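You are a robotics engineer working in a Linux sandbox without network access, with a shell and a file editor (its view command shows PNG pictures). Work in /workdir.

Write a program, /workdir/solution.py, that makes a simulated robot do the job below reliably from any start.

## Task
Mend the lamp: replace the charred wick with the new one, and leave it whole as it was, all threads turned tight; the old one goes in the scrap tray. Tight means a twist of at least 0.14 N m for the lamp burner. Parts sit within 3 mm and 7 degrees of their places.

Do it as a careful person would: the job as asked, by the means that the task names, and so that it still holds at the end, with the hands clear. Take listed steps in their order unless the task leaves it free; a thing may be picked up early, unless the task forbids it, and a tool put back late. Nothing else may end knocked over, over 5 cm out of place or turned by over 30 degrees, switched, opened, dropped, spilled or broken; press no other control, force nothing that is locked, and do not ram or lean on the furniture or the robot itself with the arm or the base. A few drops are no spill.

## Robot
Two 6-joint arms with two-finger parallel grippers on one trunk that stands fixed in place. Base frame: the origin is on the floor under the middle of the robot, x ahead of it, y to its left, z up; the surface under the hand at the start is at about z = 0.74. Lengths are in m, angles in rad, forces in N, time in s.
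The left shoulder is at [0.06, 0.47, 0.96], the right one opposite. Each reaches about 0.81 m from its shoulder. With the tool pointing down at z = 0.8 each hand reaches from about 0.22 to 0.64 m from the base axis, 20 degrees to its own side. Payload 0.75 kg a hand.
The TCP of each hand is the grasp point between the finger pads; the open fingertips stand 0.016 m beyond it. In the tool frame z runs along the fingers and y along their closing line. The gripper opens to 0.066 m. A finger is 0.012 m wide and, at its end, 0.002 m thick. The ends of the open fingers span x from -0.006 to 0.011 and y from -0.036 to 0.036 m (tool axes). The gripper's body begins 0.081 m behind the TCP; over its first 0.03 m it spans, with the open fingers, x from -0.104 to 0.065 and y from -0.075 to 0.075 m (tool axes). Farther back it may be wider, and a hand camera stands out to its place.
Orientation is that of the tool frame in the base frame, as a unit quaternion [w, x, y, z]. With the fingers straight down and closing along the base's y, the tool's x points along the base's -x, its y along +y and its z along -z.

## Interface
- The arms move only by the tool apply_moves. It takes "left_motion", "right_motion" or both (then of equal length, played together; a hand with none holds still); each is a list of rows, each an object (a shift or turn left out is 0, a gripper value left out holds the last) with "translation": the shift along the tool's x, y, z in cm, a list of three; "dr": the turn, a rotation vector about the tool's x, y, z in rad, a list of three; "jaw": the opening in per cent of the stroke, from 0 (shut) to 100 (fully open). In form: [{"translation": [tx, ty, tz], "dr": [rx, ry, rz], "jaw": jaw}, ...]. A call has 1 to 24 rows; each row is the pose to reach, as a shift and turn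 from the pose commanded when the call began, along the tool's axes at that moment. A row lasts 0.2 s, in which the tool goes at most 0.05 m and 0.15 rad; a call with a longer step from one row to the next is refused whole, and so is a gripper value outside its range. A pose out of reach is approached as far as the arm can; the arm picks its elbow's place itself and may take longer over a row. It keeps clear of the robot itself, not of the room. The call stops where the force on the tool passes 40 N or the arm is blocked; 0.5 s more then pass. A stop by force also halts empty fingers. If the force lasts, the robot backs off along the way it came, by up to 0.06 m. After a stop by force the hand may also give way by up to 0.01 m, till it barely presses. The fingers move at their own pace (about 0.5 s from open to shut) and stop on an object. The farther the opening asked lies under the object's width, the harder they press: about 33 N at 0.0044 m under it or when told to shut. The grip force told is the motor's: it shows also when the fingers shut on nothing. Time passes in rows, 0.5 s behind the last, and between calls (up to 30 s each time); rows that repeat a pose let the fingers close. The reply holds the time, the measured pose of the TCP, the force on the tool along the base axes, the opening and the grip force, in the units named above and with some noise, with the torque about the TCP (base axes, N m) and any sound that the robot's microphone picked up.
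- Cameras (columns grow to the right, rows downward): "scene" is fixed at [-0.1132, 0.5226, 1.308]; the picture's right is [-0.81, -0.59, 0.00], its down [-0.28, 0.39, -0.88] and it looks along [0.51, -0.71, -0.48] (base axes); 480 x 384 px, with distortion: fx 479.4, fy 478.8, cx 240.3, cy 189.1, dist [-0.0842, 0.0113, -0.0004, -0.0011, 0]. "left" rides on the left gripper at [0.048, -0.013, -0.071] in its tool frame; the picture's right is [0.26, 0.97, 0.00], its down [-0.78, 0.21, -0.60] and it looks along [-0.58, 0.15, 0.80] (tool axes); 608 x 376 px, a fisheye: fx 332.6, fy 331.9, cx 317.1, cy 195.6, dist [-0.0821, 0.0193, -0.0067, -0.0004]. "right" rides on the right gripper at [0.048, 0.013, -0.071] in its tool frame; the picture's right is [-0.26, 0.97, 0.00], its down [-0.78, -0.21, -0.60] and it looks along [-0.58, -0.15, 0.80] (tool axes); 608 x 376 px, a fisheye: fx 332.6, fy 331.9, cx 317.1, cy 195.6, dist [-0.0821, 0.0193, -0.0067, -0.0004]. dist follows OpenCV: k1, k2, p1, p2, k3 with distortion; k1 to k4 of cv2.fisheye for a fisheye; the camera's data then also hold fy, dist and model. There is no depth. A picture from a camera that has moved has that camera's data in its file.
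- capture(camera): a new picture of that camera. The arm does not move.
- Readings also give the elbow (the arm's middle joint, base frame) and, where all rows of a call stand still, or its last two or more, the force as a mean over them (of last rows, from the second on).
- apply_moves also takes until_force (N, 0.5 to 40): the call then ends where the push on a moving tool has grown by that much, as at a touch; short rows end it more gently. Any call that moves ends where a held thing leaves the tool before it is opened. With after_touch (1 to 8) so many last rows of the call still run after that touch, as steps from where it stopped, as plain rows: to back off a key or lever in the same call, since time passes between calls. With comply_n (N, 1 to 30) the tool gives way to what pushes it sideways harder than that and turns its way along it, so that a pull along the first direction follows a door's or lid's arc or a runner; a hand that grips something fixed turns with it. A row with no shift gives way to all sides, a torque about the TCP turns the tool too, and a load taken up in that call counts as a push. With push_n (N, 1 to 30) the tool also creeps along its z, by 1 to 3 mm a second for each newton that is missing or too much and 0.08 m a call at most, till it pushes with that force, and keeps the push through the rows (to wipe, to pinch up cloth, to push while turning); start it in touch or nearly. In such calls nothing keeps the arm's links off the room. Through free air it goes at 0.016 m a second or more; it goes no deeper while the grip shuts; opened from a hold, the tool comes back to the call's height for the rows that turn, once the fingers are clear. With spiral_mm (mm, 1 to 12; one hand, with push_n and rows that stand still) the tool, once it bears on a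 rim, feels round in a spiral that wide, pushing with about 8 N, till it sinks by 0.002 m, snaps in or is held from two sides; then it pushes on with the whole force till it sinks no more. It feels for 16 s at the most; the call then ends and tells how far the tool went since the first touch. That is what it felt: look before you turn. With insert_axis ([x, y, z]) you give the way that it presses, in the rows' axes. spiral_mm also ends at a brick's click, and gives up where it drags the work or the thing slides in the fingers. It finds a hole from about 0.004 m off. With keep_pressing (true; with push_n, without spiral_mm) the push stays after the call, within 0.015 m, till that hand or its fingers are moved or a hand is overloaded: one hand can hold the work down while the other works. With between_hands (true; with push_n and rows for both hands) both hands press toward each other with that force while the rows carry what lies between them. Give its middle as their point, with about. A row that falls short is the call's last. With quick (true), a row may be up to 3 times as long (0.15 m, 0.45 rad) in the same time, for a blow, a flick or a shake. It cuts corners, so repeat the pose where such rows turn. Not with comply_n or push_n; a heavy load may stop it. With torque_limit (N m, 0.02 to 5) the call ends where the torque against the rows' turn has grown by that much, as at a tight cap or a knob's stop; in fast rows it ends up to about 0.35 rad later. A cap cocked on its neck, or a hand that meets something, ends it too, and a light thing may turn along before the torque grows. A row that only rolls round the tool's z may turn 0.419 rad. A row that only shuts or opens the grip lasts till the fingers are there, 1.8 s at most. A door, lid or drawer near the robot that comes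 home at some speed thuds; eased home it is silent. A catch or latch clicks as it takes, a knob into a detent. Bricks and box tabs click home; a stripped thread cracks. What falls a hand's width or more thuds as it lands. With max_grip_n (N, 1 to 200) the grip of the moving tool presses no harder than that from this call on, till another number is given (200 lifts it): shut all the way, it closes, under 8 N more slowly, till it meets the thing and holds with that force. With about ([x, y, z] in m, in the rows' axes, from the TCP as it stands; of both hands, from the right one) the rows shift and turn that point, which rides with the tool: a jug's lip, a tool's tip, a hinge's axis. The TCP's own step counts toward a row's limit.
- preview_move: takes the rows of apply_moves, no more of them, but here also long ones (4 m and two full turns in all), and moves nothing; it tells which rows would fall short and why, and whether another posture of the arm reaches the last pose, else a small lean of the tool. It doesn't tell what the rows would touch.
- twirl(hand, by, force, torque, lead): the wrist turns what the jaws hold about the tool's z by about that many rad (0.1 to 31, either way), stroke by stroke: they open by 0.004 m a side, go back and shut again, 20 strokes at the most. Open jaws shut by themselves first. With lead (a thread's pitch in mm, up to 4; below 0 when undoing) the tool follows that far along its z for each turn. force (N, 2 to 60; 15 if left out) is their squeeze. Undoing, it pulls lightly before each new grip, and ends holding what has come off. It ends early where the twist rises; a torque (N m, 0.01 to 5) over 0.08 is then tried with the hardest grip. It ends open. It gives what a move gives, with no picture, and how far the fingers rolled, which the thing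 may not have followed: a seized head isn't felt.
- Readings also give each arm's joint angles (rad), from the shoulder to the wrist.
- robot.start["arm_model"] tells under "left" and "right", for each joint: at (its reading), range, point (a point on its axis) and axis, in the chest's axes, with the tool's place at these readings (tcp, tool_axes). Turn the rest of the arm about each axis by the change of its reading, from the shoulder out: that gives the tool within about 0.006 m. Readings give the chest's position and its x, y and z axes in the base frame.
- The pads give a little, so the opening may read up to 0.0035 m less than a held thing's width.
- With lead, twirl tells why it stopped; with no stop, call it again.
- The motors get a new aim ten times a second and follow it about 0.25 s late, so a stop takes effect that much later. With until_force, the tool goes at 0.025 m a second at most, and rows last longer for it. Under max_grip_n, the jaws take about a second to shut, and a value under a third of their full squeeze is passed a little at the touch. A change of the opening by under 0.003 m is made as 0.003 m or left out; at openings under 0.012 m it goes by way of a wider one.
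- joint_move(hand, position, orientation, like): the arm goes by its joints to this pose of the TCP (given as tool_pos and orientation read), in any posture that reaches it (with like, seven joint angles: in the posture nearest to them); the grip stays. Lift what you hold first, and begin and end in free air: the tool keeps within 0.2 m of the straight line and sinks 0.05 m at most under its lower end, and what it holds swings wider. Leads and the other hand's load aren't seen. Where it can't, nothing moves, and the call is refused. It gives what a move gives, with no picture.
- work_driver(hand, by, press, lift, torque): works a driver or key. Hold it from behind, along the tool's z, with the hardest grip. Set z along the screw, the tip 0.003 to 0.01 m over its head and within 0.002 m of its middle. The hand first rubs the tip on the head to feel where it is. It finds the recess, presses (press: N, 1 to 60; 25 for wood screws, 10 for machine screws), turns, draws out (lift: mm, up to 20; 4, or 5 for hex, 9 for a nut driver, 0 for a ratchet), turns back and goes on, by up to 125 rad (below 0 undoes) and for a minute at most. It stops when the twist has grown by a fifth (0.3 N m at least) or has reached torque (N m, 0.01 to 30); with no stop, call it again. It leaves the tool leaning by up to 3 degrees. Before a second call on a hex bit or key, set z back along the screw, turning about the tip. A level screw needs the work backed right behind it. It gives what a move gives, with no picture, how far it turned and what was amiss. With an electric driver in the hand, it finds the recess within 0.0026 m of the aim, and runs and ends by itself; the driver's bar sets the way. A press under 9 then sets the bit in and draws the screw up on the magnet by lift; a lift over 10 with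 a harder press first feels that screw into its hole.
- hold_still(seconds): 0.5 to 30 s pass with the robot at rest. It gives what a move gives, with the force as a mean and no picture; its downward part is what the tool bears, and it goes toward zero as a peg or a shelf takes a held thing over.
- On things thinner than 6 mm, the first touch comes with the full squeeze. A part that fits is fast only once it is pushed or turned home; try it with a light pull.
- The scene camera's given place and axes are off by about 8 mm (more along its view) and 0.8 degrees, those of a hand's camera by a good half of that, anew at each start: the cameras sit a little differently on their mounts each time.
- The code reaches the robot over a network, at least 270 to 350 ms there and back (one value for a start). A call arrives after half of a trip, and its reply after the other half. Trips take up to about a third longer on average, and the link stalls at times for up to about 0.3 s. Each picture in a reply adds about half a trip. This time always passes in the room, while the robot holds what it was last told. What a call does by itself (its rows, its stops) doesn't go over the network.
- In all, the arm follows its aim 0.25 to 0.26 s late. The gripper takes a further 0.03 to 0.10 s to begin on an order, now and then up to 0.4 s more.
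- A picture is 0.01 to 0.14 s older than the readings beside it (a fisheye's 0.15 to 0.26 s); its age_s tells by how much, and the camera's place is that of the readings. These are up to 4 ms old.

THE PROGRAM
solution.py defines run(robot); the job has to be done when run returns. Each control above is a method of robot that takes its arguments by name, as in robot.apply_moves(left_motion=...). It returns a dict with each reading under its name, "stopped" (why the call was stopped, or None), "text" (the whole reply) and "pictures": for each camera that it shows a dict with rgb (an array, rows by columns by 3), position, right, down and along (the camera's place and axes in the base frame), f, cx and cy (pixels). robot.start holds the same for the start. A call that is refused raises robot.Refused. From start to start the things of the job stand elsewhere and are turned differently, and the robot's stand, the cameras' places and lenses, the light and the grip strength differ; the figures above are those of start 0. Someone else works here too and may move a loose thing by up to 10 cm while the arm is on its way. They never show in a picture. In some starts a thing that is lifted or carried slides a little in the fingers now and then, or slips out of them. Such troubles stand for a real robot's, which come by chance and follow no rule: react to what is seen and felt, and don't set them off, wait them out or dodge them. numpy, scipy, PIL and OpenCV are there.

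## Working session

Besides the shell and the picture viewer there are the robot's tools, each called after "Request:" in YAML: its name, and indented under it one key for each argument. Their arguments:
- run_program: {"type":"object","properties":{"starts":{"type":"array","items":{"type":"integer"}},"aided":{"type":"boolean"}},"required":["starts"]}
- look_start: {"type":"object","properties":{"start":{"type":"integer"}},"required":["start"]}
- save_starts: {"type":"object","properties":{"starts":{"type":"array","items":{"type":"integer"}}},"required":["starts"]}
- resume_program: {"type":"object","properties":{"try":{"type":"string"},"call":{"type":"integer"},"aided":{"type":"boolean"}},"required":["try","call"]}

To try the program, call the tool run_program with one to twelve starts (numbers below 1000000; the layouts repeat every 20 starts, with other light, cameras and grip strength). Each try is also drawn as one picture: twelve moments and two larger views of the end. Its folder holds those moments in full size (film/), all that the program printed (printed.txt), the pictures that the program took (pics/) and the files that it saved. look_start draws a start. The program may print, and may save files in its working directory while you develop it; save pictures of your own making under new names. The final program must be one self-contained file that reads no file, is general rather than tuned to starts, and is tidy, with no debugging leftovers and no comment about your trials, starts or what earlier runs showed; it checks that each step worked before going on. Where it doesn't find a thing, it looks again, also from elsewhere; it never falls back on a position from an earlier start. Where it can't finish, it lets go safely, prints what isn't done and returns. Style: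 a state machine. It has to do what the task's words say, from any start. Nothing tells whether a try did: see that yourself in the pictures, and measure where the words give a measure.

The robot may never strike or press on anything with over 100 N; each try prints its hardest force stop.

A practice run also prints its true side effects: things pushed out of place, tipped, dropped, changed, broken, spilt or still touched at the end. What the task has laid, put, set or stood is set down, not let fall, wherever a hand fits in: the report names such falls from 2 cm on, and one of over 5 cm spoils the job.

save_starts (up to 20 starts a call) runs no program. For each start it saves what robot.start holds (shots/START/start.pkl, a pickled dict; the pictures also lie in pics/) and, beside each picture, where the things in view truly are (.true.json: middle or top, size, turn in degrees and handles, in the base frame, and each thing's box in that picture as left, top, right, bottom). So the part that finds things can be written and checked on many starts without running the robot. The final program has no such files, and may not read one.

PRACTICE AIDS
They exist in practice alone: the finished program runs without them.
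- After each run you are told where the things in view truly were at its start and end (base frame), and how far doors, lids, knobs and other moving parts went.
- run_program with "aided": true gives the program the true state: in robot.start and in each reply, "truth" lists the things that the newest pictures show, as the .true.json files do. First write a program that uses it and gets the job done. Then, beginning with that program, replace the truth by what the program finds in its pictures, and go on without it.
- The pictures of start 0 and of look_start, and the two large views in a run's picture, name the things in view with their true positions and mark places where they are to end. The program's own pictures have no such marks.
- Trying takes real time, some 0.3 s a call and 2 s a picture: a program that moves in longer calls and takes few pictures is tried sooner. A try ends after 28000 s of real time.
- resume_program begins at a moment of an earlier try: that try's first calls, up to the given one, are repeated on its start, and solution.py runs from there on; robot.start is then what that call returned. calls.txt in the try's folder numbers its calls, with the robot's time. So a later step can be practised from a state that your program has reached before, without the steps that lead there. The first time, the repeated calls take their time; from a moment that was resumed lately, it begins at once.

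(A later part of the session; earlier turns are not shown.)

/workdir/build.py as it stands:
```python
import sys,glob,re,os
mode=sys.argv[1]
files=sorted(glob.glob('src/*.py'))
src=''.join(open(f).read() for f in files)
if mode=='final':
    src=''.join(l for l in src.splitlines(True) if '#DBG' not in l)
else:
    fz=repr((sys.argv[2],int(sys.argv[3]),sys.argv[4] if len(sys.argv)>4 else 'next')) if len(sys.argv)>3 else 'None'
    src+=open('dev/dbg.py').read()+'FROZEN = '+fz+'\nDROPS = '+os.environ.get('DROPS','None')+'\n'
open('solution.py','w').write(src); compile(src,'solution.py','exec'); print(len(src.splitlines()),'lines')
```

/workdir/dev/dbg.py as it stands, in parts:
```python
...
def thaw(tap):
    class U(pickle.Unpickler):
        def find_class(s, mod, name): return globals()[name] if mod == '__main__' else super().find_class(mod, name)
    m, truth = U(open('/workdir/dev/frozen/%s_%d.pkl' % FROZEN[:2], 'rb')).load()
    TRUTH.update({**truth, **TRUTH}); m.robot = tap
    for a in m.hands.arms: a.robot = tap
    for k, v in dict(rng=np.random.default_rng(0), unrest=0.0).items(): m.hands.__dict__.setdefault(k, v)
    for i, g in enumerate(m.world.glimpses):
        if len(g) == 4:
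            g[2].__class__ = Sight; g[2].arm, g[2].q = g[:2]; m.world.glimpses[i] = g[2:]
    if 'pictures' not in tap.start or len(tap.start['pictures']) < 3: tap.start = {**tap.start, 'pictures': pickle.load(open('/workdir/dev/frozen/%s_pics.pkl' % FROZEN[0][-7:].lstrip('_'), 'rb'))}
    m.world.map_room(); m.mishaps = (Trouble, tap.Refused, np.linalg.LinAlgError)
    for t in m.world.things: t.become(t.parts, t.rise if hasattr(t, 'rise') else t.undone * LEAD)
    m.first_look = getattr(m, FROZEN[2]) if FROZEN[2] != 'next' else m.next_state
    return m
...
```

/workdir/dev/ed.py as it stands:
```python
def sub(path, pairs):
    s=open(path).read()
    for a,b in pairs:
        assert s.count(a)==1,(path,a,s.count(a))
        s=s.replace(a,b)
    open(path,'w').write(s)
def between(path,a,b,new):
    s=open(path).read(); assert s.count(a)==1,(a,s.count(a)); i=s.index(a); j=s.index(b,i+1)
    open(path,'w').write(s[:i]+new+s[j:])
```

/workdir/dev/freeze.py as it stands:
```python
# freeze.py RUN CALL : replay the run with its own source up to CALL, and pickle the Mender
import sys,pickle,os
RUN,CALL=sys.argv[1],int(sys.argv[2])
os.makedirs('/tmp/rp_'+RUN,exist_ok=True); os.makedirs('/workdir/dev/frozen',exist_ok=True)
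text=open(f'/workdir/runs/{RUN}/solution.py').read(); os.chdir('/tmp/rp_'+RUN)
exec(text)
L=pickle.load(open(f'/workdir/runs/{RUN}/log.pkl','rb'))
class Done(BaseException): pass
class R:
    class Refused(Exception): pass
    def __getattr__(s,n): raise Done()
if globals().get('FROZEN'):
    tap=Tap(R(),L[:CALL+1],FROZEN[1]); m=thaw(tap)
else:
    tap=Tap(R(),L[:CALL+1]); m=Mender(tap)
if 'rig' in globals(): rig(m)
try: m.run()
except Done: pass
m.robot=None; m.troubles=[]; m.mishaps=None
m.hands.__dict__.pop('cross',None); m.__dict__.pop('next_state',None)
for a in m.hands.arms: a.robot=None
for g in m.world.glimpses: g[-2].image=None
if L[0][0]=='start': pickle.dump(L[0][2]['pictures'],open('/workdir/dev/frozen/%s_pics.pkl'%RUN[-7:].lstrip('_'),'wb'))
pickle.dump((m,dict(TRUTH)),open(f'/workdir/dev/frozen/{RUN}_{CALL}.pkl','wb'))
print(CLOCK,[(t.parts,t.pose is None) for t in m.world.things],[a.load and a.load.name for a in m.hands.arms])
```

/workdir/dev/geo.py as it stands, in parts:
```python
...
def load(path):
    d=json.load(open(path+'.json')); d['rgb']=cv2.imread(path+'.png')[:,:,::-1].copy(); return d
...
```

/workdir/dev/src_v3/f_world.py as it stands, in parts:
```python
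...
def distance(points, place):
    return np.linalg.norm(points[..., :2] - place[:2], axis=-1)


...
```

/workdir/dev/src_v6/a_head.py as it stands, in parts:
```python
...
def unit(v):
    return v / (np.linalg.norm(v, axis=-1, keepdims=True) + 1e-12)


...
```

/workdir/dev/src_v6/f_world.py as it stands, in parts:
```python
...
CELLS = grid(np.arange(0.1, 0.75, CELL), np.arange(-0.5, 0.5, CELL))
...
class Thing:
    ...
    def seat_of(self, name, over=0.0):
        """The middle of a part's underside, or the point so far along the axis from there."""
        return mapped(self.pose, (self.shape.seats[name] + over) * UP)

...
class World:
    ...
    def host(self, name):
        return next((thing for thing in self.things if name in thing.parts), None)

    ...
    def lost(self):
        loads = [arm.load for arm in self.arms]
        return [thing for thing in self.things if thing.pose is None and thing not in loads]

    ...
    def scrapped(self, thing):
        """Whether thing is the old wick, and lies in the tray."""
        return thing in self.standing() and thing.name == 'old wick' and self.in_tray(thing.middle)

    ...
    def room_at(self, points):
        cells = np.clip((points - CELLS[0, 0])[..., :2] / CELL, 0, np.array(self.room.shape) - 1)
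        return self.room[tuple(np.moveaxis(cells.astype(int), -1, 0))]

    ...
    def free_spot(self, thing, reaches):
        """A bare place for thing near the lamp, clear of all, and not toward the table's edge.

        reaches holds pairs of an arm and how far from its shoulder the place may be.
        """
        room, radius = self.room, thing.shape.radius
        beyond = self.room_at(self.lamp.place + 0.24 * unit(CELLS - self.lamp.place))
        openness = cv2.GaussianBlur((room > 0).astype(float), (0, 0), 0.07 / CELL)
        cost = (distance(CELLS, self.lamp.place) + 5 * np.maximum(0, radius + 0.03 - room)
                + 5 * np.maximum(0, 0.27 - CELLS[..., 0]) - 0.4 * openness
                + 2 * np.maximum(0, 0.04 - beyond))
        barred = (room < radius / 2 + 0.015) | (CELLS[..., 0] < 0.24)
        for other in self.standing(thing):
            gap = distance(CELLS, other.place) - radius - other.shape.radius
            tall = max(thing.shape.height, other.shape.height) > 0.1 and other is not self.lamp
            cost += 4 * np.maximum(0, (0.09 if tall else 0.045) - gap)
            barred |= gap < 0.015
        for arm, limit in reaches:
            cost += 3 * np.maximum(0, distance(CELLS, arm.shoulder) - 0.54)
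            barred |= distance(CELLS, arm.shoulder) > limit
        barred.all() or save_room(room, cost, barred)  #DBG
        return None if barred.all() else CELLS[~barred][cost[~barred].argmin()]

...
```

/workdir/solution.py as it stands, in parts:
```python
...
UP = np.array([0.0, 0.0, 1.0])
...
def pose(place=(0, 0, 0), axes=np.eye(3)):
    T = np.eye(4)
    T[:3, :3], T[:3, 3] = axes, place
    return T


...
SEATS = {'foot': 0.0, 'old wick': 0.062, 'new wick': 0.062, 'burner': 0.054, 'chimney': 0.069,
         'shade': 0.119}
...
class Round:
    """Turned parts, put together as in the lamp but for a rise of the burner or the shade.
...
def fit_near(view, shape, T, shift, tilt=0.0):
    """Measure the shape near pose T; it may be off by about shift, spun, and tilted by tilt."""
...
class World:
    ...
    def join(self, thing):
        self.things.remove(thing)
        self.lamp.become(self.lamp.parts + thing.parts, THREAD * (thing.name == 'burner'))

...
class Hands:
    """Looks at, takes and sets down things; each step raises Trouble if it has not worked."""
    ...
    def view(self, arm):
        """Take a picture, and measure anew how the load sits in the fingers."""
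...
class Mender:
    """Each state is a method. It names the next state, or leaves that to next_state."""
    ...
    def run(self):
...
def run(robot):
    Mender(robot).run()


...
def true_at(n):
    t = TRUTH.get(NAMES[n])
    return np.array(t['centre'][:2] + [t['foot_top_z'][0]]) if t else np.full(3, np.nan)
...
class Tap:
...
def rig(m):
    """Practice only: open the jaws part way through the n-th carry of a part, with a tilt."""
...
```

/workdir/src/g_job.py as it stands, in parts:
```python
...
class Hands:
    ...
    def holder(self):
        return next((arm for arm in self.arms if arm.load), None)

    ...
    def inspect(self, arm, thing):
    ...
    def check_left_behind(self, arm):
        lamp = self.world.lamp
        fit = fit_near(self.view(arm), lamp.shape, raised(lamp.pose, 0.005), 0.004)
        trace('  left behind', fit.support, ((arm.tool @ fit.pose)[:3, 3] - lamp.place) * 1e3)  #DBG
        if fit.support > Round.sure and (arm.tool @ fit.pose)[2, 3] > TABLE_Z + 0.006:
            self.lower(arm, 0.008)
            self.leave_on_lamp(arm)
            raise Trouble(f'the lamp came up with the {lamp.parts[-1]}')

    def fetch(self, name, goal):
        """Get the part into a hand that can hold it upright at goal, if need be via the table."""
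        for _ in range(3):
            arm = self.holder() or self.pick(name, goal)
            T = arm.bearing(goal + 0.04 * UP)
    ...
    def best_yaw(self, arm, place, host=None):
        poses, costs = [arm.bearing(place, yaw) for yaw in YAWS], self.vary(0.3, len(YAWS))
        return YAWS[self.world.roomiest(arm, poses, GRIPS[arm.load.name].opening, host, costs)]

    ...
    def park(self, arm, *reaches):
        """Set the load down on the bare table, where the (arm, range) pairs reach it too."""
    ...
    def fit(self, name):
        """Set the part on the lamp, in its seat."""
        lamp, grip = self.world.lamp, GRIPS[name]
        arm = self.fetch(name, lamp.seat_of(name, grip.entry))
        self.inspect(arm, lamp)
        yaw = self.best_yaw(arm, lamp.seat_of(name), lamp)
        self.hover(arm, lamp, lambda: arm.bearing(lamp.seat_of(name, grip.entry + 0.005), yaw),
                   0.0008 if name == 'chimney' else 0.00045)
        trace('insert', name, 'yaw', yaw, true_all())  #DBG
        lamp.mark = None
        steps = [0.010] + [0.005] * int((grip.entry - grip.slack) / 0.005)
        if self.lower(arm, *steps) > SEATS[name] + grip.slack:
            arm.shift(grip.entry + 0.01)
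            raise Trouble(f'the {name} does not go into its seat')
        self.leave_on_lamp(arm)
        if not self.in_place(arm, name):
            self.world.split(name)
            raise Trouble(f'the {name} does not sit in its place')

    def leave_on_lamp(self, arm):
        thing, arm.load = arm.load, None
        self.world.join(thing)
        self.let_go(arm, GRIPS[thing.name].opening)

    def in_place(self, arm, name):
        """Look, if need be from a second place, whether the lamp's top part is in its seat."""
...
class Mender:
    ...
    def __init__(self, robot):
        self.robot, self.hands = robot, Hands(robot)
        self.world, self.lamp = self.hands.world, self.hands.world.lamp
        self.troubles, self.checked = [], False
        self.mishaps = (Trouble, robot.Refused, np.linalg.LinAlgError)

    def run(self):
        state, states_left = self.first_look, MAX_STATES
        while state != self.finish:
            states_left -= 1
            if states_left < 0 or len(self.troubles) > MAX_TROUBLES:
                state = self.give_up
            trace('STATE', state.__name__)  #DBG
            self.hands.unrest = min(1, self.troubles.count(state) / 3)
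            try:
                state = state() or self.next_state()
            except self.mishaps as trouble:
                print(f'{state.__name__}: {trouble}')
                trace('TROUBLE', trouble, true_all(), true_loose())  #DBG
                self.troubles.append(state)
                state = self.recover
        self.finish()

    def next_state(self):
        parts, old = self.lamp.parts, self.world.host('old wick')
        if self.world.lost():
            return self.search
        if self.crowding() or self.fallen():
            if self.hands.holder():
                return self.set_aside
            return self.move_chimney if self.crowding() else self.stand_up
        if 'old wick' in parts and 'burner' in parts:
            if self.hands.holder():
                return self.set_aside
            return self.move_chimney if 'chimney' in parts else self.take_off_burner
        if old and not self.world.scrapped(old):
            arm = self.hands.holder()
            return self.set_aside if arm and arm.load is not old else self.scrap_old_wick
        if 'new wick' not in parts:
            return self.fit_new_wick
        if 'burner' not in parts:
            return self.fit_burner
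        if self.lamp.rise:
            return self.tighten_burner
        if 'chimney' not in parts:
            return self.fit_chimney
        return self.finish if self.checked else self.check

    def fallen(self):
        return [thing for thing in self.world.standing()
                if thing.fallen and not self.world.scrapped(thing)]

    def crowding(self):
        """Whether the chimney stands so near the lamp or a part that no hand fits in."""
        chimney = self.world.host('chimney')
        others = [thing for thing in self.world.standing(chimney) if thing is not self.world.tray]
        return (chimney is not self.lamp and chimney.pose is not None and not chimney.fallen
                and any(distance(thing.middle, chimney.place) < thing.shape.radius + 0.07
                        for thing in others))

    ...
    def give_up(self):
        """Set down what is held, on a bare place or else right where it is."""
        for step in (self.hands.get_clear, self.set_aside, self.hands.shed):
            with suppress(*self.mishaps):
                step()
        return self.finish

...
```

Request:
run_program:
  starts: [82,83,84,85,86]
  aided: true

```text
start 82: the program ran to its end; ended at 902 s after 526 calls; force stops 0; side effects: none; picture: runs/030_start82/film.png
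truly, at the start (base frame, m): new wick middle [0.34, 0.037, 0.756], turned -130.0 degrees; lamp chimney middle [0.36, 0.17, 0.872], turned -90.0 degrees; lamp shade middle [0.36, 0.17, 0.88], turned -90.0 degrees; lamp burner middle [0.36, 0.17, 0.81], turned -90.0 degrees; lamp scrap top [0.344, -0.07, 0.744], turned -58.0 degrees; scrap tray middle [0.344, -0.07, 0.751], turned -58.0 degrees; mould side middle [0.39, -0.318, 0.773], turned 180.0 degrees; paraffin lamp foot middle [0.36, 0.17, 0.786], turned -90.0 degrees; mould side middle [0.39, -0.362, 0.773], turned 180.0 degrees; leaflet middle [0.679, -0.012, 0.873], turned -95.0 degrees; long divider middle [0.39, -0.409, 0.77], turned 0.0 degrees
truly, at the end (base frame, m): new wick middle [0.361, 0.171, 0.818], turned -118.0 degrees; lamp chimney middle [0.361, 0.171, 0.872], turned -88.0 degrees; lamp shade middle [0.361, 0.171, 0.88], turned -88.0 degrees; lamp burner middle [0.361, 0.171, 0.81], turned -163.0 degrees; charred wick middle [0.346, -0.069, 0.76], turned 153.0 degrees; lamp scrap top [0.344, -0.07, 0.744], turned -58.0 degrees; mould side middle [0.39, -0.362, 0.773], turned 180.0 degrees; long divider middle [0.39, -0.409, 0.77], turned 0.0 degrees; mould side middle [0.39, -0.318, 0.773], turned 180.0 degrees; clamping frame middle [0.302, -0.58, 0.757], turned -90.0 degrees; mould base middle [0.47, -0.58, 0.748], turned -90.0 degrees; paraffin lamp foot middle [0.361, 0.171, 0.786], turned -89.0 degrees; scrap tray middle [0.344, -0.07, 0.751], turned -58.0 degrees; mould end middle [0.329, -0.757, 0.769], turned -90.0 degrees
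scrap_old_wick: the old wick is not where it was
scrap_old_wick: the tray is not where it was
fit_new_wick: the foot is not where it was
fit_chimney: the chimney is not where it was
check: the tray is not where it was
The lamp is mended.

start 83: the program ran to its end; ended at 818 s after 477 calls; force stops 0; side effects: none; picture: runs/030_start83/film.png
truly, at the start (base frame, m): new wick middle [0.333, 0.019, 0.756], turned 19.0 degrees; lamp chimney middle [0.46, 0.07, 0.872], turned -90.0 degrees; lamp shade middle [0.46, 0.07, 0.88], turned -90.0 degrees; lamp burner middle [0.46, 0.07, 0.81], turned -90.0 degrees; lamp scrap top [0.354, -0.076, 0.744], turned -22.0 degrees; scrap tray middle [0.354, -0.076, 0.751], turned -22.0 degrees; paraffin lamp foot middle [0.46, 0.07, 0.786], turned -90.0 degrees; leaflet middle [0.72, 0.026, 0.873], turned -71.0 degrees; mould side middle [0.49, -0.418, 0.773], turned 180.0 degrees
truly, at the end (base frame, m): lamp chimney middle [0.459, 0.072, 0.872], turned -90.0 degrees; lamp shade middle [0.46, 0.073, 0.88], turned -90.0 degrees; lamp burner middle [0.459, 0.072, 0.81], turned 146.0 degrees; charred wick middle [0.355, -0.076, 0.76], turned 171.0 degrees; lamp scrap top [0.354, -0.076, 0.744], turned -22.0 degrees; mould side middle [0.49, -0.418, 0.773], turned 180.0 degrees; mould side middle [0.49, -0.462, 0.773], turned 180.0 degrees; long divider middle [0.49, -0.509, 0.77], turned 0.0 degrees; clamping frame middle [0.402, -0.68, 0.757], turned -90.0 degrees; scrap tray middle [0.354, -0.076, 0.751], turned -22.0 degrees; paraffin lamp foot middle [0.459, 0.072, 0.786], turned -89.0 degrees
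move_chimney: the foot is not where it was
scrap_old_wick: the tray is not where it was
fit_burner: the foot is not where it was
The lamp is mended.

start 84: the program ran to its end; ended at 776 s after 446 calls; force stops 0; side effects: none; picture: runs/030_start84/film.png
truly, at the start (base frame, m): new wick middle [0.432, -0.034, 0.756], turned 172.0 degrees; lamp chimney middle [0.36, 0.12, 0.872], turned -90.0 degrees; lamp shade middle [0.36, 0.12, 0.88], turned -90.0 degrees; lamp burner middle [0.36, 0.12, 0.81], turned -90.0 degrees; lamp scrap top [0.325, -0.235, 0.744], turned -19.0 degrees; paraffin lamp foot middle [0.36, 0.12, 0.786], turned -90.0 degrees; scrap tray middle [0.325, -0.235, 0.751], turned -19.0 degrees; leaflet middle [0.595, 0.032, 0.873], turned -92.0 degrees; mould side middle [0.39, -0.368, 0.773], turned 180.0 degrees; mould side middle [0.39, -0.412, 0.773], turned 180.0 degrees; long divider middle [0.39, -0.459, 0.77], turned 0.0 degrees
truly, at the end (base frame, m): new wick middle [0.433, 0.18, 0.752], turned -9.0 degrees; lamp chimney middle [0.356, 0.118, 0.872], turned -89.0 degrees; lamp shade middle [0.356, 0.118, 0.88], turned -89.0 degrees; lamp burner middle [0.356, 0.117, 0.81], turned 164.0 degrees; charred wick middle [0.326, -0.235, 0.76], turned -134.0 degrees; lamp scrap top [0.326, -0.235, 0.744], turned -19.0 degrees; mould side middle [0.39, -0.412, 0.773], turned 180.0 degrees; mould side middle [0.39, -0.368, 0.773], turned 180.0 degrees; long divider middle [0.39, -0.459, 0.77], turned 0.0 degrees; scrap tray middle [0.326, -0.235, 0.751], turned -19.0 degrees; clamping frame middle [0.302, -0.63, 0.757], turned -90.0 degrees; mould base middle [0.47, -0.63, 0.748], turned -90.0 degrees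; paraffin lamp foot middle [0.356, 0.117, 0.786], turned -79.0 degrees
move_chimney: the foot is not where it was
scrap_old_wick: the tray is not where it was
fit_burner: the foot is not where it was
The lamp is mended.

start 85: the program ran to its end; ended at 900 s after 530 calls; force stops 0; side effects: none; picture: runs/030_start85/film.png
truly, at the start (base frame, m): new wick middle [0.465, -0.255, 0.756], turned -116.0 degrees; lamp chimney middle [0.46, 0.07, 0.872], turned -90.0 degrees; lamp shade middle [0.46, 0.07, 0.88], turned -90.0 degrees; lamp burner middle [0.46, 0.07, 0.81], turned -90.0 degrees; lamp scrap top [0.439, -0.054, 0.744], turned -166.0 degrees; paraffin lamp foot middle [0.46, 0.07, 0.786], turned -90.0 degrees; scrap tray middle [0.439, -0.054, 0.751], turned -166.0 degrees; mould side middle [0.49, -0.418, 0.773], turned 180.0 degrees
truly, at the end (base frame, m): lamp chimney middle [0.46, 0.071, 0.872], turned -89.0 degrees; lamp shade middle [0.46, 0.071, 0.88], turned -89.0 degrees; lamp burner middle [0.46, 0.071, 0.81], turned 175.0 degrees; charred wick middle [0.444, -0.058, 0.76], turned -155.0 degrees; lamp scrap top [0.444, -0.058, 0.744], turned -164.0 degrees; mould side middle [0.49, -0.418, 0.773], turned 180.0 degrees; mould side middle [0.49, -0.462, 0.773], turned 180.0 degrees; long divider middle [0.49, -0.509, 0.77], turned 0.0 degrees; clamping frame middle [0.402, -0.68, 0.757], turned -90.0 degrees; paraffin lamp foot middle [0.46, 0.071, 0.786], turned -90.0 degrees
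scrap_old_wick: something is in the way of the old wick
scrap_old_wick: the left hand cannot reach [ 0.37 -0.03  0.79]
scrap_old_wick: the tray is not where it was
fit_new_wick: the foot is not where it was
fit_chimney: the chimney is not where it was
check: the tray is not where it was
The lamp is mended.

start 86: the program ran to its end; ended at 760 s after 430 calls; force stops 0; side effects: none; picture: runs/030_start86/film.png
truly, at the start (base frame, m): new wick middle [0.395, -0.036, 0.756], turned -73.0 degrees; lamp chimney middle [0.41, 0.12, 0.872], turned -90.0 degrees; lamp shade middle [0.41, 0.12, 0.88], turned -90.0 degrees; lamp burner middle [0.41, 0.12, 0.81], turned -90.0 degrees; lamp scrap top [0.303, -0.091, 0.744], turned -23.0 degrees; paraffin lamp foot middle [0.41, 0.12, 0.786], turned -90.0 degrees; scrap tray middle [0.303, -0.091, 0.751], turned -23.0 degrees
truly, at the end (base frame, m): new wick middle [0.411, 0.12, 0.818], turned -117.0 degrees; lamp chimney middle [0.412, 0.119, 0.872], turned -87.0 degrees; lamp shade middle [0.412, 0.12, 0.88], turned -87.0 degrees; lamp burner middle [0.412, 0.12, 0.81], turned -173.0 degrees; charred wick middle [0.304, -0.091, 0.76], turned -110.0 degrees; lamp scrap top [0.303, -0.092, 0.744], turned -23.0 degrees; mould side middle [0.44, -0.412, 0.773], turned 180.0 degrees; mould side middle [0.44, -0.368, 0.773], turned 180.0 degrees; long divider middle [0.44, -0.459, 0.77], turned 0.0 degrees; clamping frame middle [0.352, -0.63, 0.757], turned -90.0 degrees; paraffin lamp foot middle [0.412, 0.12, 0.786], turned -93.0 degrees; mould base middle [0.52, -0.63, 0.748], turned -90.0 degrees; scrap tray middle [0.303, -0.092, 0.751], turned -23.0 degrees
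take_off_burner: the foot is not where it was
fit_new_wick: the new wick is not where it was
fit_chimney: the foot is not where it was
The lamp is mended.
```

```bash
cd /workdir && n=$(grep -n "STATE fit_new_wick" runs/030_start84/trace.txt | head -1 | cut -d: -f1); tail -n +$n runs/030_start84/trace.txt | grep -v -E "settle|hint" | sed -E 's/ +/ /g; s/\| (chimney|shade|tray|old wick) \[[^|]*//g' | cut -c1-200 | sed -n '12,62p'
```

```text
253 452 seen l foot 0.514 moved [ 0.19 -0.11] res [ 0.15 -0.1 -0.1 ] [-0.15 0.05] err [ 2.6 -3.84] mark 11
253 452 hover miss [-0.07 -0.27 0.35] [ 0.07 0.07 -0.02]
253 452 insert new wick yaw 0.0 foot [360. 120. 740.] y-90.0 t0 | new [ 0. 0. 35.] t0
254 454 lower 10.0 height 86.767 off [ 0.52 -0.31 -0.13] lift 3.9 foot [360. 120. 740.] y-90.0 t0 | new [ 0. 1. 25.] t0
255 455 lower 5.0 height 82.028 off [ 0.34 -0.22 0.13] lift 3.9 foot [360. 120. 740.] y-90.0 t0 | new [ 0. 1. 20.] t0
256 456 lower 5.0 height 76.202 off [ 0.24 0. -0.7 ] lift 4.7 foot [360. 120. 740.] y-90.0 t0 | new [ 0. 1. 14.] t0
257 458 lower 5.0 height 71.387 off [ 0.66 -0.01 -0.51] lift 3.9 foot [360. 120. 740.] y-90.0 t0 | new [0. 1. 9.] t0
258 459 lower 5.0 height 66.498 off [ 0.55 -0.48 -0.4 ] lift 2.6 foot [360. 120. 740.] y-90.0 t0 | new [0. 0. 4.] t0
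259 460 lower 5.0 height 62.144 off [ 0.4 -0.52 0.25] lift 6.3 foot [360. 120. 740.] y-90.0 t0 | new [0. 0. 0.] t0
260 461 lower 3.0 height 62.016 off [ 0.58 -0.65 3.15] lift 10.4 foot [360. 120. 740.] y-90.0 t0 | new [0. 0. 0.] t0
264 465 seen l foot 0.388 moved [-0.09 -1.11] res [-0.03 0.1 -0.14] [ 0.03 -0.25] err [ 2.51 -4.94] mark 12
264 465 seating new wick 0.405 0.48 [ 0.2 -0.29 0.38] 0.275 foot [360. 120. 740.] y-90.0 t0 | new [0. 0. 0.] t0
264 465 SHIFTED ['shift', 'fit_burner', 'foot', -0.05, -0.05]
264 465 STATE fit_burner
268 471 seen l burner 0.422 moved [0.27 0.07] res [-0.15 0.16 0.7 ] [-0.1 -0.08] err [ 4.18 -5.32] mark 7
268 471 pick burner left pitch, yaw [0. 0.] of [ 0. -1.6]
276 482 seen l burner 0.37 moved [ 0.06 -0.38] res [ 0.02 -0.04 0.28] [-0.04 -0.03] err [ 4.23 -5.7 ] mark 7
276 482 hover miss [ 0.62 0.66 -0.94] [-0.09 -0.12 -0.17]
279 487 closed burner 0.05 [0.54 2. 0.65] [-0.07 1.9 -0.23] lift -0.3 foot [360. 120. 740.] y-90.0 t0 | new [0. 0. 0.] t0
280 488 lifted burner foot [360. 120. 740.] y-90.0 t0 | new [0. 0. 0.] t0
281 488 in hand burner 0.352 1 [-1.91 0.34 27.51] [ 0.51 -0.55] moved [-0.78 1.89 -0.26] w 0.05
285 498 in hand burner 0.322 1 [-2.92 0.3 26.16] [10.15 -0. ] moved [-1.02 -0.04 -1.35] w 0.05
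285 498 not seen foot 0.027
285 498 TROUBLE the foot is not where it was foot [355. 117. 740.] y-79.0 t0 foot [355. 117. 740.] t0 | new wick [433. 180. 732.] t97 | burner [278. 52. 865.] t10 
285 498 STATE recover
285 498 STATE search
289 508 in hand burner 0.35 1 [-3.37 0.28 26.38] [10.88 0.29] moved [-0.44 -0.02 0.22] w 0.05
292 515 in hand burner 0.338 1 [-3.4 0.17 26.35] [10.97 0.53] moved [-0.03 -0.12 -0.03] w 0.05
296 527 in hand burner 0.328 1 [-3.25 0.17 26.03] [10.98 0.37] moved [ 0.15 0. -0.32] w 0.05
296 527 stance foot 0 0.687 0.384 0.405 [353.57 125. ] [355. 117.]
296 527 stance foot 0 0.549 0.37 0.4 [360.71 96.43] [355. 117.]
296 527 seen l foot 0.405 moved [ 4.15 -11.67] res [-0.07 0.13 0.16] [ 0.02 -0.06] err [ 2.72 -3.67] mark 13
296 527 STATE fit_burner
300 538 in hand burner 0.316 1 [-3.12 0.13 26.17] [10.7 0.46] moved [ 0.13 -0.04 0.14] w 0.05
300 538 seen l foot 0.409 moved [-0.37 -0.52] res [ 0.09 0.17 -0.35] [-0.34 -0.3 ] err [ 2.35 -4.19] mark 13
310 552 in hand burner 0.322 1 [-3.29 0.19 26.27] [10.8 0.46] moved [-0.17 0.06 0.1 ] w 0.05
310 552 seen l foot 0.553 moved [0.06 0.16] res [ 0.04 0.04 -0.19] [-0.17 -0.01] err [ 2.41 -4.03] mark 13
310 552 hover miss [ 0.37 -0.59 0.69] [ 0.41 0.18 -0.34]
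315 559 in hand burner 0.328 1 [-3.32 0.19 26.3 ] [10.82 0.46] moved [-0.03 0.01 0.03] w 0.05
315 559 seen l foot 0.545 moved [0.06 0.01] res [0.13 0.04 0.15] [-0.16 -0.04] err [ 2.47 -4.02] mark 13
315 559 hover miss [-0.13 -0.1 1.36] [ 0.27 -0.06 -0.43]
315 559 insert burner yaw 0.0 foot [355. 117. 740.] y-79.0 t0 | bur [-1. 1. 34.] t1 y165.0
316 561 lower 10.0 height 75.748 off [ 0.55 0.75 -1.06] lift 2.4 foot [355. 117. 740.] y-79.0 t0 | bur [ 0. 1. 22.] t1 y165.0
317 562 lower 5.0 height 72.333 off [1.15 0.14 0.41] lift 2.8 foot [355. 117. 740.] y-79.0 t0 | bur [ 1. 1. 18.] t1 y165.0
318 563 lower 5.0 height 67.066 off [0.91 0.85 0.17] lift 2.7 foot [355. 117. 740.] y-79.0 t0 | bur [ 0. 1. 13.] t1 y165.0
319 564 lower 5.0 height 62.114 off [1.09 0.61 0.22] lift 2.3 foot [355. 117. 740.] y-79.0 t0 | bur [1. 1. 9.] t1 y165.0
320 566 lower 5.0 height 57.167 off [ 0.34 -0.21 0.23] lift 3.9 foot [355. 117. 740.] y-79.0 t0 | bur [0. 0. 4.] t0 y165.0
321 567 lower 3.0 height 57.187 off [ 0.37 -0.24 3.26] lift 8.9 foot [355. 117. 740.] y-79.0 t0 | bur [0. 0. 4.] t0 y165.0
325 570 seen l foot 0.353 moved [-0.15 0.01] res [ 0.05 0.05 -0.44] [-0.11 -0.14] err [ 2.33 -4.01] mark 14
325 570 seating burner 0.309 0.391 [ 0.58 -0.42 -0.26] 0.244 foot [355. 117. 740.] y-79.0 t0 | bur [0. 0. 4.] t0 y165.0
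325 570 STATE tighten_burner
```

View /workdir/runs/030_start84/film.png

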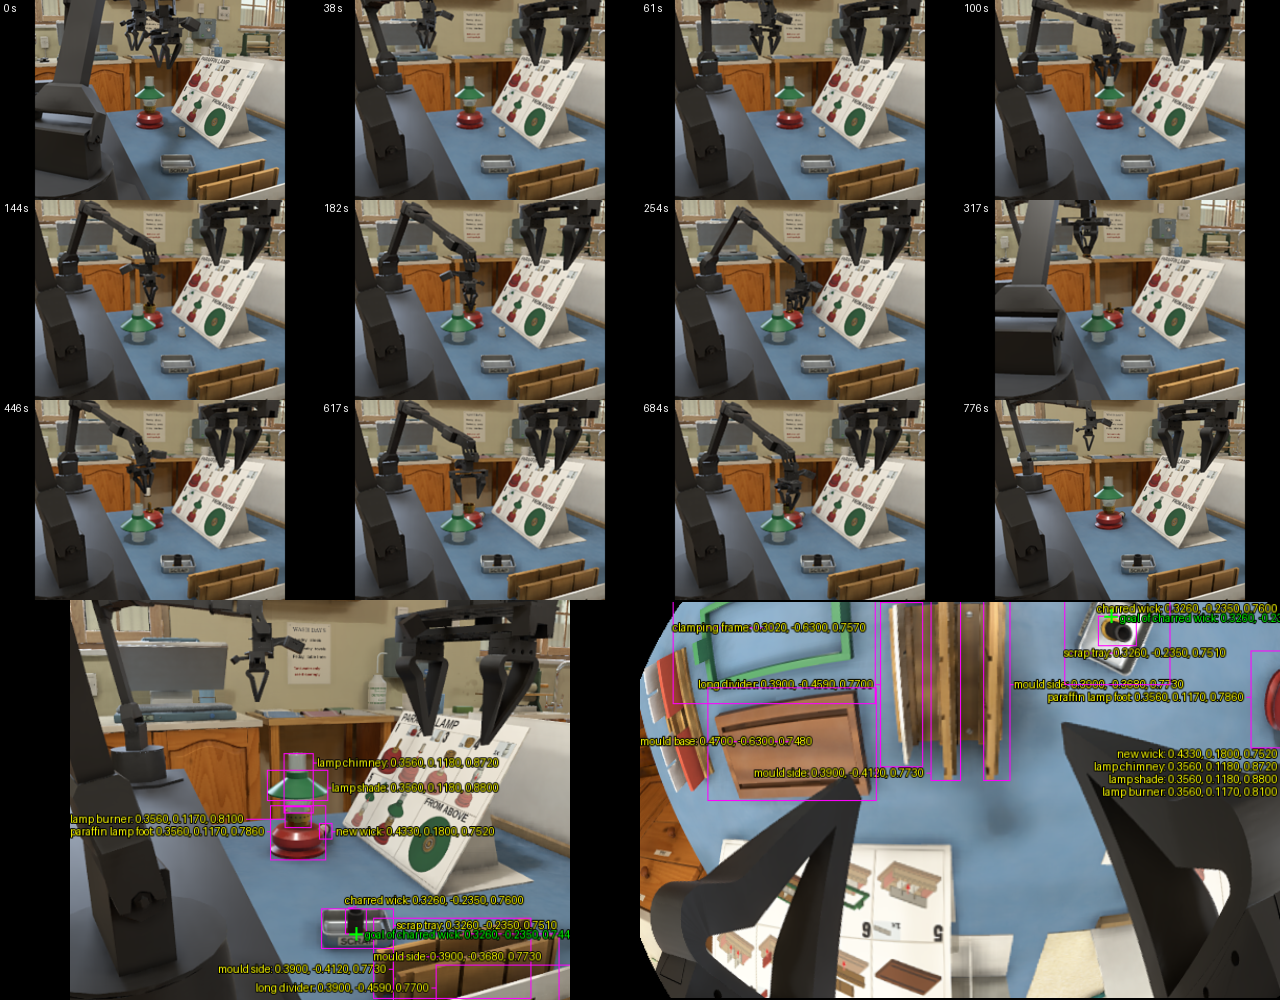

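```bash
cd /workdir && cat > dev/wickchk.py <<'E'
# wickchk.py RUN : replay; at each look at the lamp with the burner in hand, the support of the wick on its tube
import sys,pickle,os
RUN=sys.argv[1]
os.makedirs('/tmp/rp_'+RUN,exist_ok=True)
text=open(f'/workdir/runs/{RUN}/solution.py').read(); os.chdir('/tmp/rp_'+RUN); exec(text)
L=pickle.load(open(f'/workdir/runs/{RUN}/log.pkl','rb'))
class Done(BaseException): pass
class R:
    class Refused(Exception): pass
    def __getattr__(s,n): raise Done()
m=Mender(Tap(R(),L)); rig(m); out=[]
c0=Hands.confirm
def confirm(s,view,thing,shift):
    c0(s,view,thing,shift)
    arm=view.arm
    if thing is s.world.lamp and arm.load and arm.load.name in('burner','new wick') and thing.parts[-1] in('new wick','foot'):
        seat=pose(thing.place+SEATS['new wick']*UP)
        f=fit_near(view,Round(['new wick'],among=['foot']),seat,0.001)
        g=fit_near(view,Round(['foot']),thing.pose,0.001); h=fit_near(view,Round(['foot','new wick']),thing.pose,0.001)
        there=np.linalg.norm(true_at('new wick')-true_at('foot')-SEATS['new wick']*UP)<0.003
        out.append('%s%s%s %.2f(%+.2f)'%(arm.load.name[0],'I' if shift>0.005 else 'h','+' if there else '-',f.support,h.support-g.support))
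Hands.confirm=confirm
t0=Mender.tighten_burner
def stop(s): raise Done()
Mender.tighten_burner=stop
import io,contextlib
with contextlib.redirect_stdout(io.StringIO()):
    try: m.run()
    except (Done,SystemExit): pass
print(RUN,' '.join(out))
E
time (ls runs | grep -E "^(030|029_start7[2-9]|029_start8)" | OMP_NUM_THREADS=1 OPENBLAS_NUM_THREADS=1 xargs -P2 -n1 python3 dev/wickchk.py 2>&1 | tail -20)
```

```text
029_start72 nI- 0.10(-0.04) nh- 0.12(-0.09) nh- 0.11(-0.10) bI+ 0.52(-0.02) bh+ 0.00(-0.00) bh+ 0.00(-0.00)
029_start73 nI- 0.08(-0.07) nh- 0.10(-0.11) bI+ 0.45(-0.02) bh+ 0.00(-0.00)
029_start75 nI- 0.06(-0.06) nh- 0.11(-0.10) bI+ 0.46(-0.01) bh+ 0.00(-0.00) bh+ 0.00(-0.01)
029_start74 nI- 0.09(-0.05) nh- 0.11(-0.13) bI+ 0.51(-0.04) bh+ 0.00(+0.00)
029_start77 nI- 0.10(-0.05) nh- 0.12(-0.11) bI+ 0.53(-0.03) bh+ 0.00(+0.00) bh+ 0.00(+0.00)
029_start78 nI- 0.10(-0.04) nh- 0.12(-0.07) bI+ 0.45(-0.03) bh+ 0.00(+0.00) bh+ 0.00(+0.00) bh+ 0.30(-0.03)
029_start79 nI- 0.07(-0.05) nh- 0.09(-0.09) bI+ 0.39(-0.02) bh+ 0.00(-0.00)
029_start76 
029_start81 nI- 0.09(-0.06) nh- 0.11(-0.11) bI+ 0.42(-0.00) bh+ 0.00(+0.00)
029_start80 nI- 0.09(-0.05) nh- 0.10(-0.09) nh- 0.10(-0.09) bI+ 0.50(-0.02) bh+ 0.00(-0.01)
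030_start82 nI- 0.00(-0.01) nh- 0.12(-0.08) bI+ 0.40(-0.02) bh+ 0.00(-0.00)
030_start83 nI- 0.09(-0.04) nh- 0.14(-0.11) bI+ 0.50(-0.05) bh+ 0.00(+0.01) bh+ 0.00(+0.00)
030_start84 nI- 0.06(-0.06) nh- 0.09(-0.12) bI- 0.07(-0.06) bh- 0.00(+0.00) bh- 0.00(+0.00)
030_start85 nI- 0.09(-0.03) nh- 0.11(-0.09) nh- 0.12(-0.08) bI+ 0.42(-0.01) bh+ 0.00(-0.00)
030_start86 nI- 0.10(-0.04) nh- 0.10(-0.13) bI+ 0.49(-0.02) bh+ 0.00(+0.00)
real	4m19.730s
user	7m59.024s
sys	0m9.514s
```

```bash
cd /workdir && n=$(grep -n "SHIFTED" runs/030_start85/trace.txt | head -1 | cut -d: -f1); tail -n +$n runs/030_start85/trace.txt | grep -v -E "settle|hint" | sed -E 's/ +/ /g; s/\| (chimney|shade|burner|new wick) \[[^|]*//g; s/foot \[[^|]*//g' | cut -c1-170 | sed -n '8,32p'
```

```text
128 217 in hand old wick 0.367 1 [ 3.53 0.07 25.33] [-14.17 0.12] moved [ 0.66 0.79 -0.13] w 0.02
128 217 left behind 0.431 [-0.16 -0.19 -0.18]
129 220 lifted old wick | old [-1. 1. 35.] t0
130 220 in hand old wick 0.409 1 [ 3.53 0.14 25.33] [-14.18 0.05] moved [-0. 0.06 0. ] w 0.02
130 220 put down old wick [ 0.37 -0.02 0.74] yaw 0.4
132 224 in hand old wick 0.473 1 [ 3.47 0.12 25.39] [-14.13 0.09] moved [-0.06 -0.02 0.06] w 0.02
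134 228 lower 5.0 height 15.948 off [ 2.28 -6.75 14.29] lift 17.2 
135 229 TROUBLE something is in the way of the old wick | old wick [372. -21. 760.] t27 | tray [444. -58. 740.] t0
135 229 STATE recover
135 229 STATE scrap_old_wick
135 229 put down old wick [ 0.37 -0.02 0.74] yaw 0.4
137 231 in hand old wick 0.457 10 [-3.54 0.22 24.68] [12.87 -0.31] moved [-7.01 0.1 -0.71] w 0.019
137 231 TROUBLE the left hand cannot reach [ 0.37 -0.03 0.79] | old wick [372. -21. 763.] t27 | tray [444. -58. 740.] t0
137 231 STATE recover
137 231 STATE scrap_old_wick
137 231 put down old wick [ 0.34 -0. 0.74] yaw 0.8
139 234 in hand old wick 0.528 1 [-3.3 0.24 23.91] [13.43 -0.46] moved [ 0.24 0.02 -0.78] w 0.019
141 238 lower 5.0 height 1.554 off [ 1.29 0.21 -0.34] lift 2.4 
142 239 lower 3.0 height -0.062 off [0.89 0.56 0.99] lift 6.2 
143 240 lower 3.0 height -0.208 off [0.98 0.59 3.84] lift 9.5 
147 244 seen l old wick 0.544 moved [-0.83 1.18] res [ 0.15 0.03 -1.06] [ 0.04 -0.05] err [-5.79 -0.25] mark 7
153 262 seen r old wick 0.546 moved [5.68 3.78] res [ 0.49 0.35 -0.69] [0.02 0.17] err [-0.11 3.53] mark 7
153 262 pick old wick right pitch, yaw [0.1 0. ] of [ 0. -1.6]
157 267 seen r old wick 0.595 moved [0.73 0.44] res [ 0.16 0.16 -0.18] [0.04 0.16] err [0.62 3.96] mark 7
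157 267 hover miss [-0.52 -0.01 0.02] [-0.05 0.07 -0.24]
```

```bash
cd /workdir && python3 - <<'E'
exec(open('dev/ed.py').read())
if 'def next_step' not in open('src/g_job.py').read():
    sub('src/g_job.py',[
("""        self.inspect(arm, lamp)
        yaw = self.best_yaw(arm, lamp.seat_of(name), lamp)
""","""        self.inspect(arm, lamp)
        if name == 'burner':
            self.verify(arm, 'new wick')
        yaw = self.best_yaw(arm, lamp.seat_of(name), lamp)
"""),
("""        self.leave_on_lamp(arm)
        if not self.in_place(arm, name):
""","""        self.leave_on_lamp(arm)
        self.verify(arm, name)

    def verify(self, arm, name):
        \"\"\"The lamp's top part has to be seen in its seat, or else it counts as lost.\"\"\"
        if not self.in_place(arm, name):
"""),
("""        if self.hands.holder():
            self.hands.park(self.hands.holder())
""","""        arm = self.hands.holder()
        if arm:
            self.hands.park(arm)
""")])
    between('src/g_job.py',"    def next_state(self):","    def fallen(self):",'''    def next_state(self):
        if self.world.lost():
            return self.search
        (state, part), arm = self.next_step(), self.hands.holder()
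        return self.set_aside if arm and arm.load.name != part else state

    def next_step(self):
        """The first step of the job that is not done, and the part that may be in hand for it."""
        parts, old = self.lamp.parts, self.world.host('old wick')
        if self.crowding():
            return self.move_chimney, None
        if self.fallen():
            return self.stand_up, None
        if 'old wick' in parts and 'chimney' in parts:
            return self.move_chimney, None
        if 'old wick' in parts and 'burner' in parts:
            return self.take_off_burner, None
        if old and not self.world.scrapped(old):
            return self.scrap_old_wick, 'old wick'
        if 'new wick' not in parts:
            return self.fit_new_wick, 'new wick'
        if 'burner' not in parts:
            return self.fit_burner, 'burner'
        if self.lamp.rise:
            return self.tighten_burner, None
        if 'chimney' not in parts:
            return self.fit_chimney, 'chimney'
        return (self.finish if self.checked else self.check), None

''')
E
grep -n -A22 "def fit(self" src/g_job.py | cut -c1-110; python3 dev/freeze.py 030_start84 285 && python3 build.py dev 030_start84 285 recover
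```

```text
413:    def fit(self, name):
414-        """Set the part on the lamp, in its seat."""
415-        lamp, grip = self.world.lamp, GRIPS[name]
416-        arm = self.fetch(name, lamp.seat_of(name, grip.entry))
417-        self.inspect(arm, lamp)
418-        if name == 'burner':
419-            self.verify(arm, 'new wick')
420-        yaw = self.best_yaw(arm, lamp.seat_of(name), lamp)
421-        self.hover(arm, lamp, lambda: arm.bearing(lamp.seat_of(name, grip.entry + 0.005), yaw),
422-                   0.0008 if name == 'chimney' else 0.00045)
423-        trace('insert', name, 'yaw', yaw, true_all())  #DBG
424-        lamp.mark = None
425-        steps = [0.010] + [0.005] * int((grip.entry - grip.slack) / 0.005)
426-        if self.lower(arm, *steps) > SEATS[name] + grip.slack:
427-            arm.shift(grip.entry + 0.01)
428-            raise Trouble(f'the {name} does not go into its seat')
429-        self.leave_on_lamp(arm)
430-        self.verify(arm, name)
431-
432-    def verify(self, arm, name):
433-        """The lamp's top part has to be seen in its seat, or else it counts as lost."""
434-        if not self.in_place(arm, name):
435-            self.world.split(name)
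move_chimney: the foot is not where it was
scrap_old_wick: the tray is not where it was
fit_burner: the foot is not where it was
[498.2, 285, 0] [(['foot', 'new wick'], True), (['tray'], False), (['chimney', 'shade'], False), (['burner'], True), (['old wick'], False)] ['burner', None]
2001 lines
```

Request:
resume_program:
  try: "030_start84"
  call: 285
  aided: true

```text
start 84: the program ran to its end; ended at 499 s after 0 calls; force stops 0; side effects: lamp burner is still touched; picture: runs/031_start84/film.png
truly, at the start (base frame, m): new wick middle [0.432, -0.034, 0.756], turned 172.0 degrees; lamp chimney middle [0.36, 0.12, 0.872], turned -90.0 degrees; lamp shade middle [0.36, 0.12, 0.88], turned -90.0 degrees; lamp burner middle [0.36, 0.12, 0.81], turned -90.0 degrees; lamp scrap top [0.325, -0.235, 0.744], turned -19.0 degrees; paraffin lamp foot middle [0.36, 0.12, 0.786], turned -90.0 degrees; scrap tray middle [0.325, -0.235, 0.751], turned -19.0 degrees; leaflet middle [0.595, 0.032, 0.873], turned -92.0 degrees; mould side middle [0.39, -0.368, 0.773], turned 180.0 degrees; mould side middle [0.39, -0.412, 0.773], turned 180.0 degrees; long divider middle [0.39, -0.459, 0.77], turned 0.0 degrees
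truly, at the end (base frame, m): new wick middle [0.433, 0.18, 0.752], turned -9.0 degrees; lamp chimney middle [0.277, -0.015, 0.803], turned -105.0 degrees; lamp shade middle [0.276, -0.015, 0.811], turned -105.0 degrees; lamp burner middle [0.278, 0.052, 0.888], turned 153.0 degrees; charred wick middle [0.326, -0.235, 0.76], turned -134.0 degrees; lamp scrap top [0.326, -0.235, 0.744], turned -19.0 degrees; paraffin lamp foot middle [0.355, 0.117, 0.786], turned -79.0 degrees; mould side middle [0.39, -0.412, 0.773], turned 180.0 degrees; mould side middle [0.39, -0.368, 0.773], turned 180.0 degrees; long divider middle [0.39, -0.459, 0.77], turned 0.0 degrees; leaflet middle [0.595, 0.032, 0.873], turned -92.0 degrees; scrap tray middle [0.326, -0.235, 0.751], turned -19.0 degrees; clamping frame middle [0.302, -0.63, 0.757], turned -90.0 degrees; mould base middle [0.47, -0.63, 0.748], turned -90.0 degrees
Traceback (most recent call last):
  File "solution.py", line 1994, in run
    rig(m); m.run()
            ~~~~~^^
  File "solution.py", line 1758, in run
    state = state() or self.next_state()
            ~~~~~^^
  File "solution.py", line 1846, in set_aside
    self.hands.park(arm)
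    ~~~~~~~~~~~~~~~^^^^^
  File "solution.py", line 1590, in park
    place = world.free_spot(thing, reaches)
  File "solution.py", line 1151, in free_spot
    beyond = self.room_at(self.lamp.place + 0.24 * unit(CELLS - self.lamp.place))
                          ^^^^^^^^^^^^^^^
  File "solution.py", line 939, in place
    return self.pose[:3, 3]
           ~~~~~~~~~^^^^^^^
TypeError: 'NoneType' object is not subscriptable
```

```bash
cd /workdir && python3 - <<'E'
exec(open('dev/ed.py').read())
sub('src/f_world.py',[("""        beyond = self.room_at(self.lamp.place + 0.24 * unit(CELLS - self.lamp.place))
""","""        lamp = self.lamp.last_seen if self.lamp.pose is None else self.lamp.place
        beyond = self.room_at(lamp + 0.24 * unit(CELLS - lamp))
"""),("cost = (distance(CELLS, self.lamp.place) + 5","cost = (distance(CELLS, lamp) + 5")])
sub('src/g_job.py',[("        self.mishaps = (Trouble, robot.Refused, np.linalg.LinAlgError)\n",""),
("            except self.mishaps as trouble:\n","""            except Exception as trouble:        # whatever went wrong, the hands must get clear
                isinstance(trouble, Trouble) or print(__import__('traceback').format_exc())  #DBG
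"""),
("""            with suppress(*self.mishaps):
                step()""","""            with suppress(Exception):
                step()"""),
("""            with suppress(*self.mishaps):
                self.hands.rest""","""            with suppress(Exception):
                self.hands.rest""")])
sub('dev/dbg.py',[("m.mishaps = (Trouble, tap.Refused, np.linalg.LinAlgError)","m.troubles = [None]")])
E
python3 build.py dev 030_start84 285 recover
```

```text
2002 lines
```

Request:
resume_program:
  try: "030_start84"
  call: 285
  aided: true

```text
start 84: the program ran to its end; ended at 1008 s after 286 calls; force stops 0; side effects: none; picture: runs/032_start84/film.png
truly, at the start (base frame, m): new wick middle [0.432, -0.034, 0.756], turned 172.0 degrees; lamp chimney middle [0.36, 0.12, 0.872], turned -90.0 degrees; lamp shade middle [0.36, 0.12, 0.88], turned -90.0 degrees; lamp burner middle [0.36, 0.12, 0.81], turned -90.0 degrees; lamp scrap top [0.325, -0.235, 0.744], turned -19.0 degrees; paraffin lamp foot middle [0.36, 0.12, 0.786], turned -90.0 degrees; scrap tray middle [0.325, -0.235, 0.751], turned -19.0 degrees; leaflet middle [0.595, 0.032, 0.873], turned -92.0 degrees; mould side middle [0.39, -0.368, 0.773], turned 180.0 degrees; mould side middle [0.39, -0.412, 0.773], turned 180.0 degrees; long divider middle [0.39, -0.459, 0.77], turned 0.0 degrees
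truly, at the end (base frame, m): new wick middle [0.356, 0.118, 0.818], turned -80.0 degrees; lamp chimney middle [0.356, 0.118, 0.872], turned -89.0 degrees; lamp shade middle [0.356, 0.118, 0.88], turned -89.0 degrees; lamp burner middle [0.355, 0.117, 0.81], turned -151.0 degrees; charred wick middle [0.326, -0.235, 0.76], turned -134.0 degrees; lamp scrap top [0.326, -0.235, 0.744], turned -19.0 degrees; mould side middle [0.39, -0.412, 0.773], turned 180.0 degrees; mould side middle [0.39, -0.368, 0.773], turned 180.0 degrees; long divider middle [0.39, -0.459, 0.77], turned 0.0 degrees; scrap tray middle [0.326, -0.235, 0.751], turned -19.0 degrees; clamping frame middle [0.302, -0.63, 0.757], turned -90.0 degrees; mould base middle [0.47, -0.63, 0.748], turned -90.0 degrees; paraffin lamp foot middle [0.355, 0.117, 0.786], turned -79.0 degrees
fit_burner: the new wick does not sit in its place
The lamp is mended.
```

```bash
cd /workdir && rm -rf dev/src_v7 && cp -r src dev/src_v7 && python3 build.py final && python3 dev/lint.py && cp solution.py dev/final_v7.py && md5sum solution.py
```

```text
1870 lines
unused local outline {'eye'}
undefined set()
long []
86dd53d35d709effe60a5a78db500ec7  solution.py
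```

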